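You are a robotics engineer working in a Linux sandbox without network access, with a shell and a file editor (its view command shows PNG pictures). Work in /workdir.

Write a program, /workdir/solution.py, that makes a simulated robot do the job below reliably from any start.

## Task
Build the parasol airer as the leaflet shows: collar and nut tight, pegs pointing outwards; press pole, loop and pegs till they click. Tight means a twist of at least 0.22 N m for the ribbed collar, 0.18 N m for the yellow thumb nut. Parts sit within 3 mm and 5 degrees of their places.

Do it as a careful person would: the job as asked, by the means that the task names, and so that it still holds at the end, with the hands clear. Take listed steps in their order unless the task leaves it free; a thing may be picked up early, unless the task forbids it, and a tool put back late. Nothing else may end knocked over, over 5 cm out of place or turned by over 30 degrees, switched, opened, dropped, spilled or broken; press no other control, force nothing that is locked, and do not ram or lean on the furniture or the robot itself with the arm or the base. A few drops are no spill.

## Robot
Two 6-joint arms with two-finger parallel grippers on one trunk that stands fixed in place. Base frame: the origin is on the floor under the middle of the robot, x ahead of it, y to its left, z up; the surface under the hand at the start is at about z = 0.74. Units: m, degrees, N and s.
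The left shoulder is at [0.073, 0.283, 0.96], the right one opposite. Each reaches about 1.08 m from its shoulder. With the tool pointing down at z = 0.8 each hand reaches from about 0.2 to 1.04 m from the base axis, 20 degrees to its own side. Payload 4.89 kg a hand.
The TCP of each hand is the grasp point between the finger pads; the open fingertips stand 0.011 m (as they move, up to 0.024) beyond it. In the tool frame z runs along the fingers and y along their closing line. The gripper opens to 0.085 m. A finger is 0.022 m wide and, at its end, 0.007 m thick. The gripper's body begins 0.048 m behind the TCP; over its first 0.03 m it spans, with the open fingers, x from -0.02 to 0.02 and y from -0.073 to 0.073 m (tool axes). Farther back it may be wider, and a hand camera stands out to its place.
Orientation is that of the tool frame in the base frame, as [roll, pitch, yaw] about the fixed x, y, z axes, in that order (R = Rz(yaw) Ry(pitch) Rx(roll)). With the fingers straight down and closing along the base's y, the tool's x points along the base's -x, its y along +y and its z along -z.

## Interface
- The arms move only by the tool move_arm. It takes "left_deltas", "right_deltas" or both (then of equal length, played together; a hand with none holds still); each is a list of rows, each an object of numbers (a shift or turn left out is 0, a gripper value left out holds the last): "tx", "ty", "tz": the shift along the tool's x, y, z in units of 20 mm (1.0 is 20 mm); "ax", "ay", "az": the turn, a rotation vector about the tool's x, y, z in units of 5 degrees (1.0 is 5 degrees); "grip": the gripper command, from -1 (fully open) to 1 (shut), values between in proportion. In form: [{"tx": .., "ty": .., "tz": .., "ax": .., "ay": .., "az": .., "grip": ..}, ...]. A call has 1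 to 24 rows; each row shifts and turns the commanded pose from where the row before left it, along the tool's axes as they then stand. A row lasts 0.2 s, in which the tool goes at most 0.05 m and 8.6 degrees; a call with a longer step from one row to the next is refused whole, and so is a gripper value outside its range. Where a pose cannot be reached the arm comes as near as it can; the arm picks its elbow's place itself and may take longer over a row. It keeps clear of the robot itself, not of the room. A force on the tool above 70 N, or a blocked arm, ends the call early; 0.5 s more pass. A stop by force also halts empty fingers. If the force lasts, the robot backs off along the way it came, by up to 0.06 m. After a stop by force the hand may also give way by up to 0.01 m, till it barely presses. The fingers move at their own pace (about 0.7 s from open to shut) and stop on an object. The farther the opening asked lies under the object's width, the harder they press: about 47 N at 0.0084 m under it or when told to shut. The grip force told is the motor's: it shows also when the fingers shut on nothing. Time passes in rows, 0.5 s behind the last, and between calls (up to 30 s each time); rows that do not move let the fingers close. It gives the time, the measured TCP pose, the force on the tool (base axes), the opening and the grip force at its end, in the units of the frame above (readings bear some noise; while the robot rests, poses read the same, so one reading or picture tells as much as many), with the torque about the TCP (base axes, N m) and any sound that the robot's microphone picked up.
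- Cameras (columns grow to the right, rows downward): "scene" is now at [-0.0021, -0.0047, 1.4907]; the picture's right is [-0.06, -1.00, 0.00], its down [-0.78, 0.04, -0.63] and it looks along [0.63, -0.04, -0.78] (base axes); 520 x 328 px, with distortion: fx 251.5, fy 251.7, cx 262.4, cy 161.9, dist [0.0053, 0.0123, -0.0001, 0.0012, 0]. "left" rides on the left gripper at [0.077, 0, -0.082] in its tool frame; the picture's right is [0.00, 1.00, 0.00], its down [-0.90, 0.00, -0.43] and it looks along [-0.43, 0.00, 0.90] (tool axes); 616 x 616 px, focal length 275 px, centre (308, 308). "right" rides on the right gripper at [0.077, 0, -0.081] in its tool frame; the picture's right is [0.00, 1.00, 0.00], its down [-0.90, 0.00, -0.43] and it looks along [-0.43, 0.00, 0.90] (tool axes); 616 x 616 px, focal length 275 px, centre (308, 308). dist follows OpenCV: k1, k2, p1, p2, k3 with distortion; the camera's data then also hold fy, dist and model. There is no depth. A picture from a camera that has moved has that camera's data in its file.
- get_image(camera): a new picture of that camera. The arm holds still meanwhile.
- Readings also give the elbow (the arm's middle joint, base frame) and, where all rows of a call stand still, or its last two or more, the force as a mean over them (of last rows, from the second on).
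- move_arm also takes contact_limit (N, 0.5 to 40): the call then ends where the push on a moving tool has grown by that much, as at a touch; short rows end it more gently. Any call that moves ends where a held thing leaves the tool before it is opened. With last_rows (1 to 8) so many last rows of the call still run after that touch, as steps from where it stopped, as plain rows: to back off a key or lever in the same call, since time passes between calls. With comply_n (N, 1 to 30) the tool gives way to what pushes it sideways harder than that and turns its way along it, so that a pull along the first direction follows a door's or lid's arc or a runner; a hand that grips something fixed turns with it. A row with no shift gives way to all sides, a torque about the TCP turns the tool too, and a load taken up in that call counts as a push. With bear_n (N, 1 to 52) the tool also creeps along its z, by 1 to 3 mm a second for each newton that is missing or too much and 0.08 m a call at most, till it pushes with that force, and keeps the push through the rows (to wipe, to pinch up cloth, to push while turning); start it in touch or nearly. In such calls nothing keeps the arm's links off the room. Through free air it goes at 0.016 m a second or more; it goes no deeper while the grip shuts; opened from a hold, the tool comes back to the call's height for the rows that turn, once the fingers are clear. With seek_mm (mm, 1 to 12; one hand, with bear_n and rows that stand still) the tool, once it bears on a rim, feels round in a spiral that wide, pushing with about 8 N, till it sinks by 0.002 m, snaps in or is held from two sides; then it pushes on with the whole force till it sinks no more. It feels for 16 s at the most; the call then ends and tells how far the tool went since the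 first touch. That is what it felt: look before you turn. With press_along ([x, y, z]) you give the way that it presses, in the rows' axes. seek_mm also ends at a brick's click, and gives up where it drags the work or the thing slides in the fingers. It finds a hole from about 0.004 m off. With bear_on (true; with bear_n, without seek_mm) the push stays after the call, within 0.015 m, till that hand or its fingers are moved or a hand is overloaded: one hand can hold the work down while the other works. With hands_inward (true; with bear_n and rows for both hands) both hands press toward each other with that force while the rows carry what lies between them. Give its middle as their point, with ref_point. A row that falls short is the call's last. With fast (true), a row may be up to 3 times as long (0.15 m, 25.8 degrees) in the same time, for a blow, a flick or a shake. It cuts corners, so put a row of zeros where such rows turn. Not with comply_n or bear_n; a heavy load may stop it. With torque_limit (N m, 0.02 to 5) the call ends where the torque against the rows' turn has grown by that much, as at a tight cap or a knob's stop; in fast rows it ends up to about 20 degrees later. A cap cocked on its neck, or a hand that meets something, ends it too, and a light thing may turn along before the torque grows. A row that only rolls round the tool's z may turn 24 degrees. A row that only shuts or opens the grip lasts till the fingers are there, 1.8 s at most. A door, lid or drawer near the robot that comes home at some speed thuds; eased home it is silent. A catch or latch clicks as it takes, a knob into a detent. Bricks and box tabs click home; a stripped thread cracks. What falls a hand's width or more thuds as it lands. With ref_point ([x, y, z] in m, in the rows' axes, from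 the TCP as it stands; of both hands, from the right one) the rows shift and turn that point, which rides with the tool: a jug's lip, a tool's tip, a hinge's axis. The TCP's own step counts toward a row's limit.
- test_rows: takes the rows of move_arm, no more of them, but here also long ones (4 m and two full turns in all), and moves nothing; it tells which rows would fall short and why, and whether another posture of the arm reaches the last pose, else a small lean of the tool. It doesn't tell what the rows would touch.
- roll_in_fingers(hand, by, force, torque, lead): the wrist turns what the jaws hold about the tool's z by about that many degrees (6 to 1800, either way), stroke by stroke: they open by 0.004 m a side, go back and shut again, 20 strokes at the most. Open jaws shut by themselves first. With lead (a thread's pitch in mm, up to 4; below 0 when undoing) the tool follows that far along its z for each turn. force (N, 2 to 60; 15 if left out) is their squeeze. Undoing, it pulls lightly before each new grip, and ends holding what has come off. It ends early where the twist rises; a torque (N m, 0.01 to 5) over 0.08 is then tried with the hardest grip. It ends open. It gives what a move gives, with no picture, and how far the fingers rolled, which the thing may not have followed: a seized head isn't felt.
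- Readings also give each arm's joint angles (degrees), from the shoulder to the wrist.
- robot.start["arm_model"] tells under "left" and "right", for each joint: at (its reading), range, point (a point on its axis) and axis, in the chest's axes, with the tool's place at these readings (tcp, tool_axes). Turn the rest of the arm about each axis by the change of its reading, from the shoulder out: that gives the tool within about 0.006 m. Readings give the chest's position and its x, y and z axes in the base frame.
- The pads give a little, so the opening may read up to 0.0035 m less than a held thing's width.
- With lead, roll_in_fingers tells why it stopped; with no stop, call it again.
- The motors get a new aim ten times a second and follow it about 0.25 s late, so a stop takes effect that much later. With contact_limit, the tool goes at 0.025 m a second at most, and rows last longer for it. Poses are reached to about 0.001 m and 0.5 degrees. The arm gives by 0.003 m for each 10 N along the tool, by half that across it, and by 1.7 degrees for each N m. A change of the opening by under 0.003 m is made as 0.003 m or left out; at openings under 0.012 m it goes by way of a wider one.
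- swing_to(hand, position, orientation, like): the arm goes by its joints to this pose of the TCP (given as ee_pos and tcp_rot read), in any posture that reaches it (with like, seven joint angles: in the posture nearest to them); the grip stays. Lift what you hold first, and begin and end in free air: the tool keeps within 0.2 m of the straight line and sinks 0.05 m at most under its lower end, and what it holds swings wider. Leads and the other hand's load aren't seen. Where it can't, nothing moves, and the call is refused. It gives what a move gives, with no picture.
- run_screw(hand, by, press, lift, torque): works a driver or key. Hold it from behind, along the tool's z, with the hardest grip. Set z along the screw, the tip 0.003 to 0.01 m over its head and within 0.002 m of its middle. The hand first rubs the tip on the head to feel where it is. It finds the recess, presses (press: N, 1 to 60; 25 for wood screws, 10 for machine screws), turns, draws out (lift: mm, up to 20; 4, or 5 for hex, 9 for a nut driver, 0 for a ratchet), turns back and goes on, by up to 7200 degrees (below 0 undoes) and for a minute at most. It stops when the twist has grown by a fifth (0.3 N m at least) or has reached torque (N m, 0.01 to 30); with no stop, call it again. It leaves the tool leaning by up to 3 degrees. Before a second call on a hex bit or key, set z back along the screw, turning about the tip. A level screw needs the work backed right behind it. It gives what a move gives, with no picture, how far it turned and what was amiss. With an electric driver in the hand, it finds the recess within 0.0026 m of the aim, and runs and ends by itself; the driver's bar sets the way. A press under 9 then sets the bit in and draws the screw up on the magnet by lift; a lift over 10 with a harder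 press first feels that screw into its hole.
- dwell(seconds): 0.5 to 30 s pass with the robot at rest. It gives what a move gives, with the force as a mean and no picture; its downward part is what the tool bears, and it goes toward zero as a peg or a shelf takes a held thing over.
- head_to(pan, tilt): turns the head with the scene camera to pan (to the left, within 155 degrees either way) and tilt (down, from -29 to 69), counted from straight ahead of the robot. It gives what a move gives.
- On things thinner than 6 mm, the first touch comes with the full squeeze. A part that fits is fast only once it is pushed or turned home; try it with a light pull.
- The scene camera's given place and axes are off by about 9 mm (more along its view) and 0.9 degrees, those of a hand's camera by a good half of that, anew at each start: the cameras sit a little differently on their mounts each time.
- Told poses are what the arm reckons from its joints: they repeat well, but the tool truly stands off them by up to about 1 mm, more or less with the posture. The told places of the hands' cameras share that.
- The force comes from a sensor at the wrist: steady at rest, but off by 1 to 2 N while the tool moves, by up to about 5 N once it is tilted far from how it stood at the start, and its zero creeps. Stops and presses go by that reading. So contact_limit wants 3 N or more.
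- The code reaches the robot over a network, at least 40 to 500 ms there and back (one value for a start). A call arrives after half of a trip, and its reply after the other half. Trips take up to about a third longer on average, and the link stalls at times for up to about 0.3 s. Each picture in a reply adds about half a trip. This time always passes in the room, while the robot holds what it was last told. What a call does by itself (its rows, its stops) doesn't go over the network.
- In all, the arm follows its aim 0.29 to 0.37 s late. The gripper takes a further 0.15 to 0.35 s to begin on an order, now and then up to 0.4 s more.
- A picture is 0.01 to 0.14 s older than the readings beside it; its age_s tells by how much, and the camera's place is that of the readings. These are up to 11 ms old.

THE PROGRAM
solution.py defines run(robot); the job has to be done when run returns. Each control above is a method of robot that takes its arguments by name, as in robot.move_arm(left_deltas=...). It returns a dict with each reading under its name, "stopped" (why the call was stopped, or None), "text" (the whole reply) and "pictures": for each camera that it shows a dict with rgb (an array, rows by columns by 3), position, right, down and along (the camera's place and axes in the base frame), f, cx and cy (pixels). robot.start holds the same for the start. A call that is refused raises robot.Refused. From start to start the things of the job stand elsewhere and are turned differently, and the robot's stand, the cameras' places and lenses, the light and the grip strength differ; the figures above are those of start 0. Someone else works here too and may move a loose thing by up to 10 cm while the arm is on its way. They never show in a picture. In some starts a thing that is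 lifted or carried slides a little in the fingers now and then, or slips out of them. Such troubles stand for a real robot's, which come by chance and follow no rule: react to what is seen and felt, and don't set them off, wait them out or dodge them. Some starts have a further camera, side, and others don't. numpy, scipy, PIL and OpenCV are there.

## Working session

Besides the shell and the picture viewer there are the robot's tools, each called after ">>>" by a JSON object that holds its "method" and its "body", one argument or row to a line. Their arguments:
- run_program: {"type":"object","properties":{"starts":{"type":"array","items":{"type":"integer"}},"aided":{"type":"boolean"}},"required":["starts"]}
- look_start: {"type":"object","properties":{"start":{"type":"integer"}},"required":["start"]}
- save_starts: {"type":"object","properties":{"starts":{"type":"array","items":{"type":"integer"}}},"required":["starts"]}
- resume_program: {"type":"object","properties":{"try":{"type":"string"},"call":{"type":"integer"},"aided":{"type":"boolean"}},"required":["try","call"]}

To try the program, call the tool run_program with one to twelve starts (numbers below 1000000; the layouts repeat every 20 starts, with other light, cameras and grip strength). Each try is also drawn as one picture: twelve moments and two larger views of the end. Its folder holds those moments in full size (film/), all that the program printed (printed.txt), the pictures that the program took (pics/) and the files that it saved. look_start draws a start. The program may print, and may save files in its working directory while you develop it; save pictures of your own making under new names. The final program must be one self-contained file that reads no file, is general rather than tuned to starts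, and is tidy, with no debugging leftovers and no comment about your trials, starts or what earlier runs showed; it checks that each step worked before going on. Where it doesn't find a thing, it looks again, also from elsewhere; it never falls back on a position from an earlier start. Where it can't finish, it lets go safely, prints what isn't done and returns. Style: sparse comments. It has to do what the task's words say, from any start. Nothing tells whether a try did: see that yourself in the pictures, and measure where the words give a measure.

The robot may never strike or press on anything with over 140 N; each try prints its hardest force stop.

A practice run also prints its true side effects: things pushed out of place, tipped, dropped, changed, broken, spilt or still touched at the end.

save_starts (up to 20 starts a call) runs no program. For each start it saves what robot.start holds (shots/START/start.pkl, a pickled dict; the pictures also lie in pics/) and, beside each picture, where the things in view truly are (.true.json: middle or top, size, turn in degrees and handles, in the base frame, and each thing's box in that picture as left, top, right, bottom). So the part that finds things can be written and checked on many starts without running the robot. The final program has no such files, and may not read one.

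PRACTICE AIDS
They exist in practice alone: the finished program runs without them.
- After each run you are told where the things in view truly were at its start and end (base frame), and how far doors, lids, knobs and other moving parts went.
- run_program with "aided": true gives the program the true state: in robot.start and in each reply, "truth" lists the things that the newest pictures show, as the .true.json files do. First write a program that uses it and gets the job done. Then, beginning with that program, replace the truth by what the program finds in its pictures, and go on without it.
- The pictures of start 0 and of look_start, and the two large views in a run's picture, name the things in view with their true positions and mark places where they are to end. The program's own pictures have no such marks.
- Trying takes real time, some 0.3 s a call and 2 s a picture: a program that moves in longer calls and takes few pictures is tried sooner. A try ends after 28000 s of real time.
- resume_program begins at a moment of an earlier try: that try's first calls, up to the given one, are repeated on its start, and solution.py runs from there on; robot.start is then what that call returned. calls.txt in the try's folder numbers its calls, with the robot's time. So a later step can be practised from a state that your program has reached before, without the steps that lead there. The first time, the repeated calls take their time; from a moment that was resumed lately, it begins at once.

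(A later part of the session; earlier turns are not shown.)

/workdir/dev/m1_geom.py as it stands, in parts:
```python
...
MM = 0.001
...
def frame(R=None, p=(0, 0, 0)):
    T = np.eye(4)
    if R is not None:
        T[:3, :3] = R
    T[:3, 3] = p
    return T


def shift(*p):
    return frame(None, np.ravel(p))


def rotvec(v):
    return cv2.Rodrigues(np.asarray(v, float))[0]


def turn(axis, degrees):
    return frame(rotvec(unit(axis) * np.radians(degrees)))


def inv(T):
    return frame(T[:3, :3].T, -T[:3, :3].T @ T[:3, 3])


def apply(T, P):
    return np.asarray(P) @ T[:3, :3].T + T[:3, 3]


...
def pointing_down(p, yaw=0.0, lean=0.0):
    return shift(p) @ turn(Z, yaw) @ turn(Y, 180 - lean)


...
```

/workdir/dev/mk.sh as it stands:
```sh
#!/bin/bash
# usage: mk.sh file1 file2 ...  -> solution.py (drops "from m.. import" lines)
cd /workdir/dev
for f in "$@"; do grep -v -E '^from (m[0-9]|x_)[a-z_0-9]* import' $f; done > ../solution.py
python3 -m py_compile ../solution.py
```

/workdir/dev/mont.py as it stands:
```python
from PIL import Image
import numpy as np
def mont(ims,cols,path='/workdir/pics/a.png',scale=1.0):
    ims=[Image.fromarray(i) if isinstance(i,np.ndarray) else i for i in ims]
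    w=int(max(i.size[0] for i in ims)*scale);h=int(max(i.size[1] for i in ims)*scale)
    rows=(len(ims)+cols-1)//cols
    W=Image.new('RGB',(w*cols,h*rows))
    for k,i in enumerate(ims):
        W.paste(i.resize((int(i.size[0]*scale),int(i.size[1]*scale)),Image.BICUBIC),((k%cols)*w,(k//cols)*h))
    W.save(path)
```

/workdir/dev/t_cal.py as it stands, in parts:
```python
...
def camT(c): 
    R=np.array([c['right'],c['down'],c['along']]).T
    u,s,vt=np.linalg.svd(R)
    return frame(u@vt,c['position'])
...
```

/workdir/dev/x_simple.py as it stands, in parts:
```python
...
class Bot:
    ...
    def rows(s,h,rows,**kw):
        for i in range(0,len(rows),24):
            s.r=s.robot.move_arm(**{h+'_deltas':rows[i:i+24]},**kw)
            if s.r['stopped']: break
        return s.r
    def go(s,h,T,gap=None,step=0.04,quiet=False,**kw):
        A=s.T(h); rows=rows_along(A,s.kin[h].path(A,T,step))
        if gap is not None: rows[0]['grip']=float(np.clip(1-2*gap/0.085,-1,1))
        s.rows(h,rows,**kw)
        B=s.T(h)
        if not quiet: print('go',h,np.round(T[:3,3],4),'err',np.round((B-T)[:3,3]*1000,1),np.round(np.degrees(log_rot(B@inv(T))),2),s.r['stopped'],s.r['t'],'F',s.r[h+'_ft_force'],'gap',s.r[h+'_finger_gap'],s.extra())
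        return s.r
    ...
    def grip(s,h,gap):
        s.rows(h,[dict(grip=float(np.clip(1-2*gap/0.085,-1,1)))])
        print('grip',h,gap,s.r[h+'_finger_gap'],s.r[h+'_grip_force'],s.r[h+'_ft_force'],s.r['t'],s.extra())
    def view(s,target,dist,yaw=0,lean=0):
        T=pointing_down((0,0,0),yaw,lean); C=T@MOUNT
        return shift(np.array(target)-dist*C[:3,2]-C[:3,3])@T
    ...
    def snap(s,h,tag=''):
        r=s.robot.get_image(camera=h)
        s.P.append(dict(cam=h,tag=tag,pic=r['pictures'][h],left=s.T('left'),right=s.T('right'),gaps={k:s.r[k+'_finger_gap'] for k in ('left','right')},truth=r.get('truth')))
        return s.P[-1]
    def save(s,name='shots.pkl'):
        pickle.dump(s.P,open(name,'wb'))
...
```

```bash
cd /workdir
cat > dev/meas.py <<'EOF'
import pickle
from m1_geom import *
from mont import mont
from t_cal import camT
CAL0={'right':frame(rotvec(np.radians([.042,.107,-.312])),np.array([-1.273,-4.348,6.219])*MM),'left':frame(rotvec(np.radians([.395,-.017,.283])),np.array([2.286,-1.412,3.378])*MM)}
def proj(C,P):
    q=apply(inv(C),P); return q[...,:2]/q[...,2:]*274.8+307.5
def ortho(rgb,C,T,w,h,s=8,grid=10):
    """plane z=0 of frame T, x right, y up, w x h mm, s px/mm"""
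    u,v=np.meshgrid((np.arange(w*s)+.5)/s-w/2,h/2-(np.arange(h*s)+.5)/s)
    uv=proj(C,apply(T,np.stack([u,v,0*u],-1)*MM)).astype(np.float32)
    im=cv2.remap(rgb,uv[...,0],uv[...,1],cv2.INTER_CUBIC)
    if grid:
        for k in range(-int(w/2//grid),int(w/2//grid)+1):
            x=int((k*grid+w/2)*s); cv2.putText(im,str(k*grid),(x+2,12),0,0.4,(0,255,0))
            for l in range(-int(h/2//grid),int(h/2//grid)+1):
                y=int((h/2-l*grid)*s); cv2.drawMarker(im,(x,y),(0,255,0),0,7)
                if k==0: cv2.putText(im,str(l*grid),(2,y),0,0.4,(0,255,0))
    return im
def close0():
    P=pickle.load(open('/workdir/runs/004_start0/close.pkl','rb'))
    return [(p[2]['rgb'],camT(p[2])@CAL0[p[0]]) for p in P]
EOF
cat > dev/e2.py <<'EOF'
def run(robot):
    b=Bot(robot)
    def L(h,t,d,yaw,lean,tag):
        T=b.view(t,d,yaw,lean)
        A=b.T(h)
        top=max(A[2,3],T[2,3],0.9)
        b.go(h,shift(0,0,top-A[2,3])@A,quiet=True); b.go(h,shift(0,0,top-T[2,3])@T,quiet=True); b.go(h,T,quiet=True)
        b.rows(h,[dict(tx=0)]); b.snap(h,tag)
    b.go('left',pointing_down((0.55,0.5,1.1)),0.0)
    b.grip('right',0.085)
    for t,tag in (((0.65,-0.035,0.78),'base'),((0.47,-0.12,0.765),'pole'),((0.5,-0.2,0.755),'loop'),((0.49,-0.34,0.76),'nut'),((0.62,-0.28,0.76),'dish')):
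        for yaw,lean in ((0,35),(90,30),(-90,30),(0,-25)):
            L('right',t,0.17 if lean>0 else 0.155,yaw,lean,tag)
    b.go('right',pointing_down((0.55,-0.45,1.05)))
    b.grip('left',0.085)
    for t,d,yaw,lean,tag in (((0.47,0.19,0.76),0.15,0,-25,'peg'),((0.47,0.19,0.76),0.19,0,35,'peg'),((0.527,0.19,0.80),0.17,0,45,'peg'),((0.527,0.19,0.80),0.19,-80,35,'peg'),((0.527,0.19,0.80),0.19,90,35,'peg'),((0.545,0.19,0.83),0.145,0,-25,'peg'),
        ((0.46,0.25,0.76),0.17,-70,25,'peg'),((0.68,0.155,0.78),0.15,0,-25,'arm'),((0.68,0.137,0.78),0.17,90,40,'arm'),((0.68,0.322,0.78),0.17,-90,40,'arm'),((0.64,0.24,0.755),0.19,0,-25,'arm'),((0.56,0.3,0.79),0.2,-90,35,'arm')):
        L('left',t,d,yaw,lean,tag)
    b.save()
EOF
dev/mk.sh m1_geom.py x_simple.py e2.py; sed -i 's/b.go(.left.,pointing_down((0.55,0.5,1.1)),0.0)/b.go("left",pointing_down((0.55,0.5,1.1)))/' solution.py
```

```text
(no output)
```

>>> {"method": "run_program", "body": {
  "starts": [0]
}}

```text
start 0: the program ran to its end; ended at 270 s after 171 calls; force stops 0; side effects: none; picture: runs/006_start0/film.png
truly, at the start (base frame, m): drip dish middle [0.67, -0.335, 0.758], turned -90.0 degrees; dish gasket middle [0.535, -0.385, 0.761], turned -90.0 degrees; slotted hub middle [0.617, -0.216, 0.76], turned 10.0 degrees; airer arm middle [0.675, 0.322, 0.77], turned 0.0 degrees; airer arm middle [0.666, 0.29, 0.755], turned 88.0 degrees; airer arm middle [0.585, 0.235, 0.755], turned 93.0 degrees; airer arm middle [0.744, 0.22, 0.76], turned -1.0 degrees; airer arm middle [0.675, 0.174, 0.77], turned 0.0 degrees; airer arm middle [0.675, 0.137, 0.77], turned 0.0 degrees; clamp disc middle [0.467, -0.29, 0.761], turned -90.0 degrees; ribbed collar middle [0.54, -0.295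, 0.757], turned -90.0 degrees; six-sided pole middle [0.47, -0.043, 0.769], turned 98.0 degrees; clip-on peg middle [0.465, 0.168, 0.756], turned 138.0 degrees; clip-on peg middle [0.472, 0.284, 0.756], turned -77.0 degrees; clip-on peg middle [0.453, 0.224, 0.756], turned 163.0 degrees; clip-on peg middle [0.527, 0.21, 0.795], turned -180.0 degrees
truly, at the end (base frame, m): drip dish middle [0.655, -0.362, 0.758], turned -90.0 degrees; dish gasket middle [0.535, -0.385, 0.761], turned -90.0 degrees; slotted hub middle [0.617, -0.216, 0.76], turned 10.0 degrees; airer arm middle [0.675, 0.322, 0.77], turned 0.0 degrees; airer arm middle [0.666, 0.29, 0.755], turned 88.0 degrees; airer arm middle [0.585, 0.235, 0.755], turned 93.0 degrees; airer arm middle [0.744, 0.22, 0.76], turned -1.0 degrees; airer arm middle [0.675, 0.174, 0.77], turned 0.0 degrees; airer arm middle [0.675, 0.137, 0.77], turned 0.0 degrees; clamp disc middle [0.467, -0.29, 0.761], turned -90.0 degrees; ribbed collar middle [0.54, -0.295, 0.757], turned -90.0 degrees; six-sided pole middle [0.47, -0.043, 0.769], turned 97.0 degrees; clip-on peg middle [0.465, 0.168, 0.756], turned 138.0 degrees; clip-on peg middle [0.472, 0.284, 0.756], turned -77.0 degrees; clip-on peg middle [0.453, 0.224, 0.756], turned 163.0 degrees; clip-on peg middle [0.527, 0.21, 0.795], turned -180.0 degrees
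go left [0.55 0.5  1.1 ] err [ 0.1  0.3 -0.1] [-0.1  0.  -0. ] None 1.8 F [-0.1, 0.2, -0.3] gap 0.0851 {}
grip right 0.085 0.0851 0.1 [0.1, 0.0, -0.2] 2.9 {}
go right [ 0.55 -0.45  1.05] err [ 1.7 -0.8 -0.5] [0.3 0.1 0.2] None 174.3 F [0.1, 1.0, -0.7] gap 0.0851 {}
grip left 0.085 0.0851 0.1 [-0.1, 0.0, 0.1] 175.4 {}
```

```bash
cd /workdir/dev; cat >> meas.py <<'EOF'
def shots(run,cal=CAL0):
    import glob
    P=pickle.load(open(glob.glob('/workdir/runs/%03d_*/shots.pkl'%run)[0],'rb'))
    return [(p['pic']['rgb'],camT(p['pic'])@cal[p['cam']]) for p in P]
def top(x,y,z): return frame(np.array([[0,1,0],[-1,0,0],[0,0,1.]]),(x,y,z))
EOF
python3 -c "
from meas import *
S=shots(6)
side=lambda x,y,z: frame(np.array([[1,0,0],[0,0,-1],[0,1,0.]]),(x,y,z))
front=lambda x,y,z: frame(np.array([[0,0,-1],[-1,0,0],[0,1,0.]]),(x,y,z))
ims=[ortho(*S[20],top(.465,.168,.757)@turn(Z,48),64,96,7),
ortho(*S[22],front(.52,.21,.795),64,96,7),
ortho(*S[23],side(.527,.21,.795),64,96,7),
ortho(*S[24],side(.527,.172,.795),64,96,7),
ortho(*S[25],top(.527,.19,.833),64,96,7),
ortho(*S[21],top(.465,.168,.757),64,96,7),
ortho(*S[26],top(.472,.284,.757),64,96,7),
ortho(*S[26],top(.453,.224,.757),64,96,7),
]
mont(ims,4)
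"
```

```text
(no output)
```

View /workdir/pics/a.png

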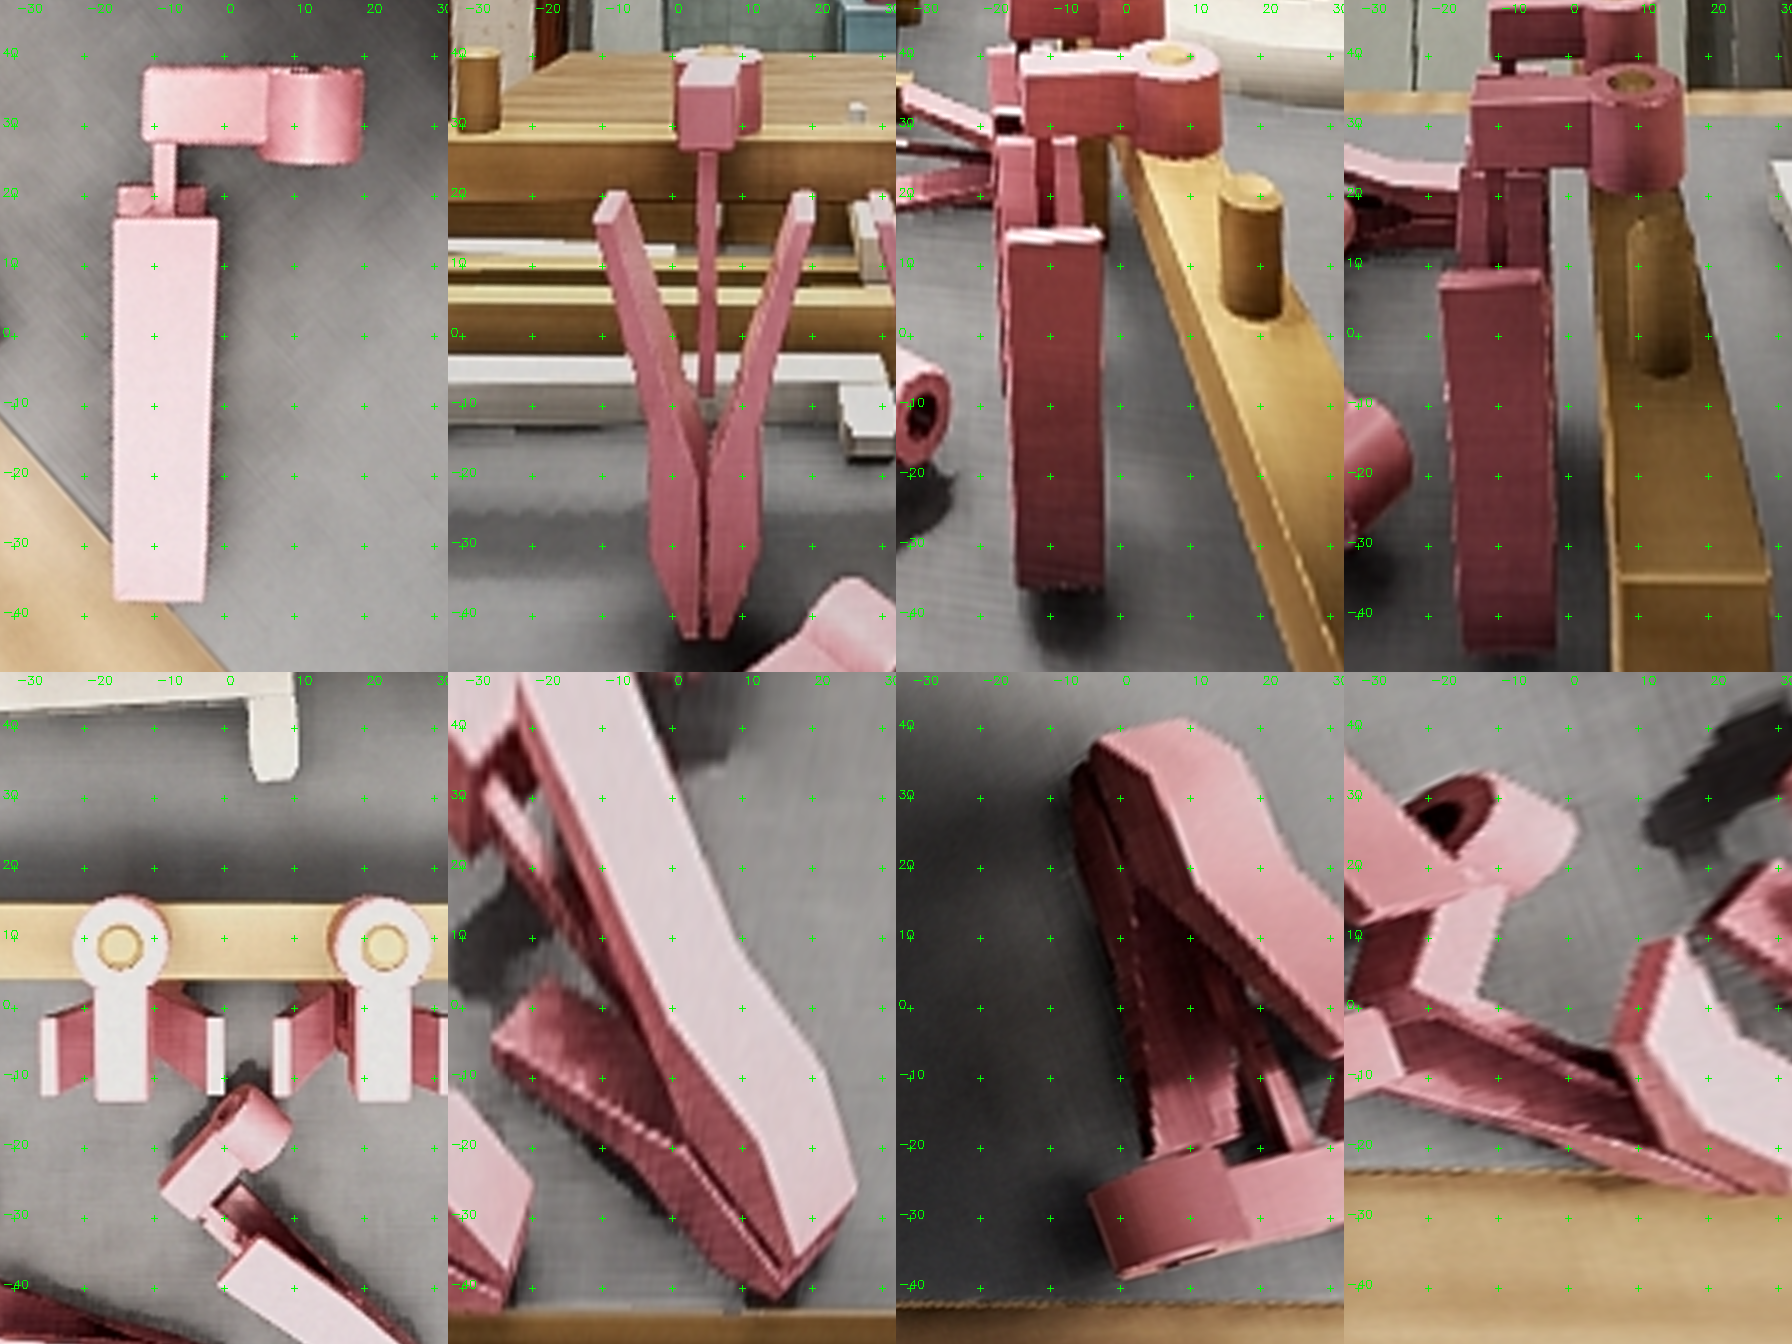

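```bash
cd /workdir/dev; python3 -c "
from meas import *
S=shots(6)
side=lambda x,y,z: frame(np.array([[1,0,0],[0,0,-1],[0,1,0.]]),(x,y,z))
front=lambda x,y,z: frame(np.array([[0,0,-1],[-1,0,0],[0,1,0.]]),(x,y,z))
ims=[ortho(*S[28],side(.675,.133,.77),150,54,6),
ortho(*S[29],side(.675,.326,.77),150,54,6),
ortho(*S[27],shift(.675,.15,.78),150,54,6),
ortho(*S[30],top(.585,.235,.758),150,54,6),
ortho(*S[7],top(.47,-.09,.769),150,54,6),
ortho(*S[4],front(.47,-.09,.769),150,54,6),
ortho(*S[0],front(.65,-.035,.77),150,54,6),
ortho(*S[3],top(.65,-.035,.795),150,54,6),
]
mont(ims,2)
"
```

```text
(no output)
```

View /workdir/pics/a.png

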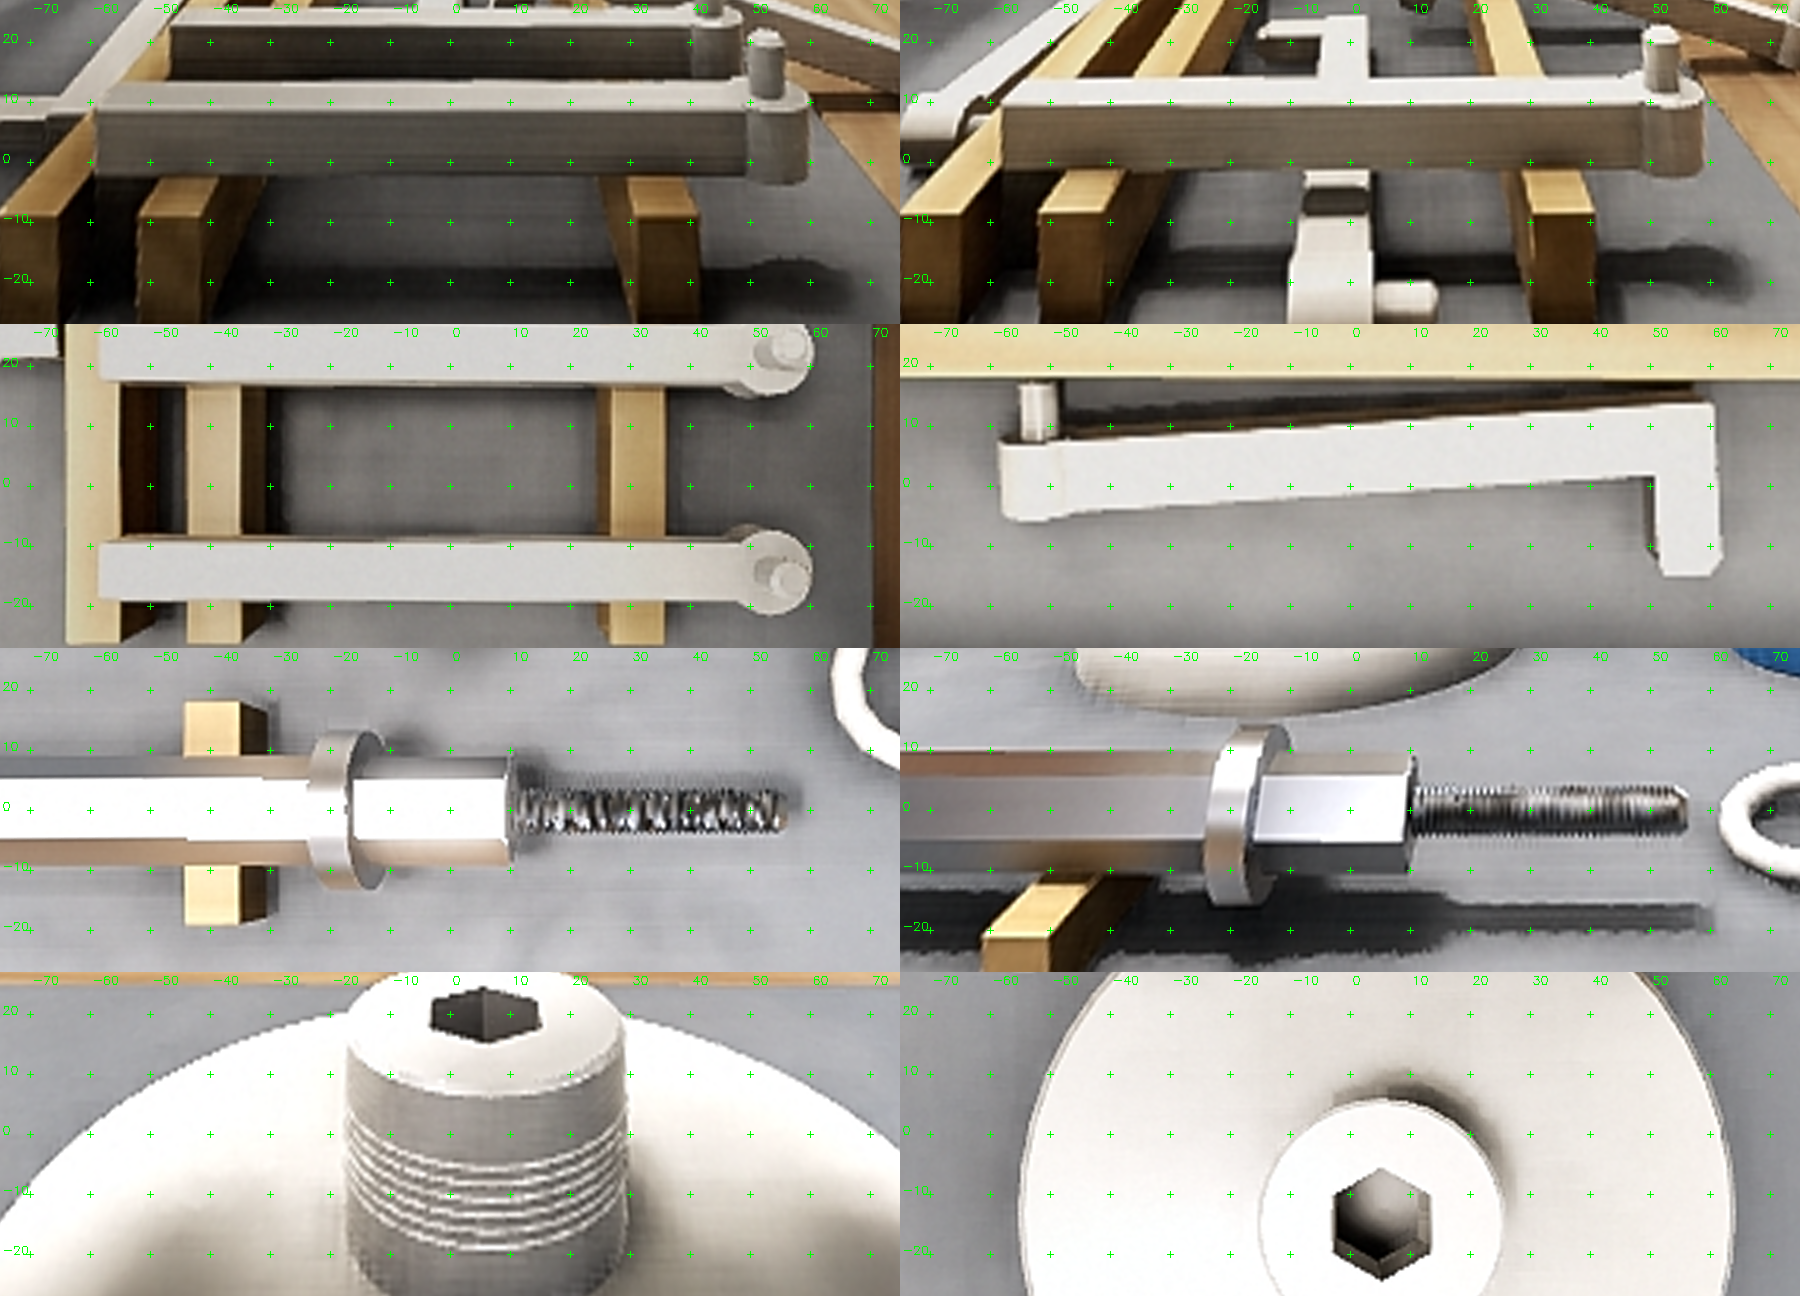

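```bash
cd /workdir/dev; ls -l --time-style=full-iso ../runs/006_start0/ | head -8; ls -l --time-style=full-iso e2.py; python3 -c "
from meas import *
S=shots(6)
side=lambda x,y,z: frame(np.array([[1,0,0],[0,0,-1],[0,1,0.]]),(x,y,z))
front=lambda x,y,z: frame(np.array([[0,0,-1],[-1,0,0],[0,1,0.]]),(x,y,z))
ims=[ortho(*S[11],top(.487,-.19,.756),74,74,6),
ortho(*S[10],top(.487,-.19,.756),74,74,6),
ortho(*S[9],top(.487,-.19,.756),74,74,6),
ortho(*S[15],top(.445,-.38,.772),74,74,6),
ortho(*S[12],front(.445,-.38,.772),74,74,6),
ortho(*S[19],top(.617,-.216,.771),74,74,6),
ortho(*S[15],top(.535,-.385,.764),74,74,6),
ortho(*S[12],front(.535,-.385,.764),74,74,6),
ortho(*S[11],top(.54,-.295,.765),74,74,6),
ortho(*S[12],front(.54,-.295,.757),74,74,6),
ortho(*S[12],front(.467,-.29,.757),74,74,6),
ortho(*S[16],front(.617,-.3,.76),74,74,6),
]
mont(ims,4)
"
```

```text
total 37384
-rw-r--r-- 1 agent agent     3447 1970-01-01 00:00:00.000000000 +0000 calls.txt
drwxr-xr-x 2 agent agent     4096 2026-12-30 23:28:40.894035708 +0000 film
-rw-r--r-- 1 agent agent  1795649 1970-01-01 00:00:00.000000000 +0000 film.png
drwxr-xr-x 2 agent agent     4096 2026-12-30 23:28:14.485651554 +0000 pics
-rw-r--r-- 1 agent agent      319 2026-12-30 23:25:59.983368811 +0000 printed.txt
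-rw-r--r-- 1 agent agent 36451391 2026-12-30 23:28:14.518034744 +0000 shots.pkl
-rw-r--r-- 1 agent agent     9853 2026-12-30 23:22:30.225288023 +0000 solution.py
-rw-r--r-- 1 agent agent 1270 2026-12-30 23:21:57.841984444 +0000 e2.py
```

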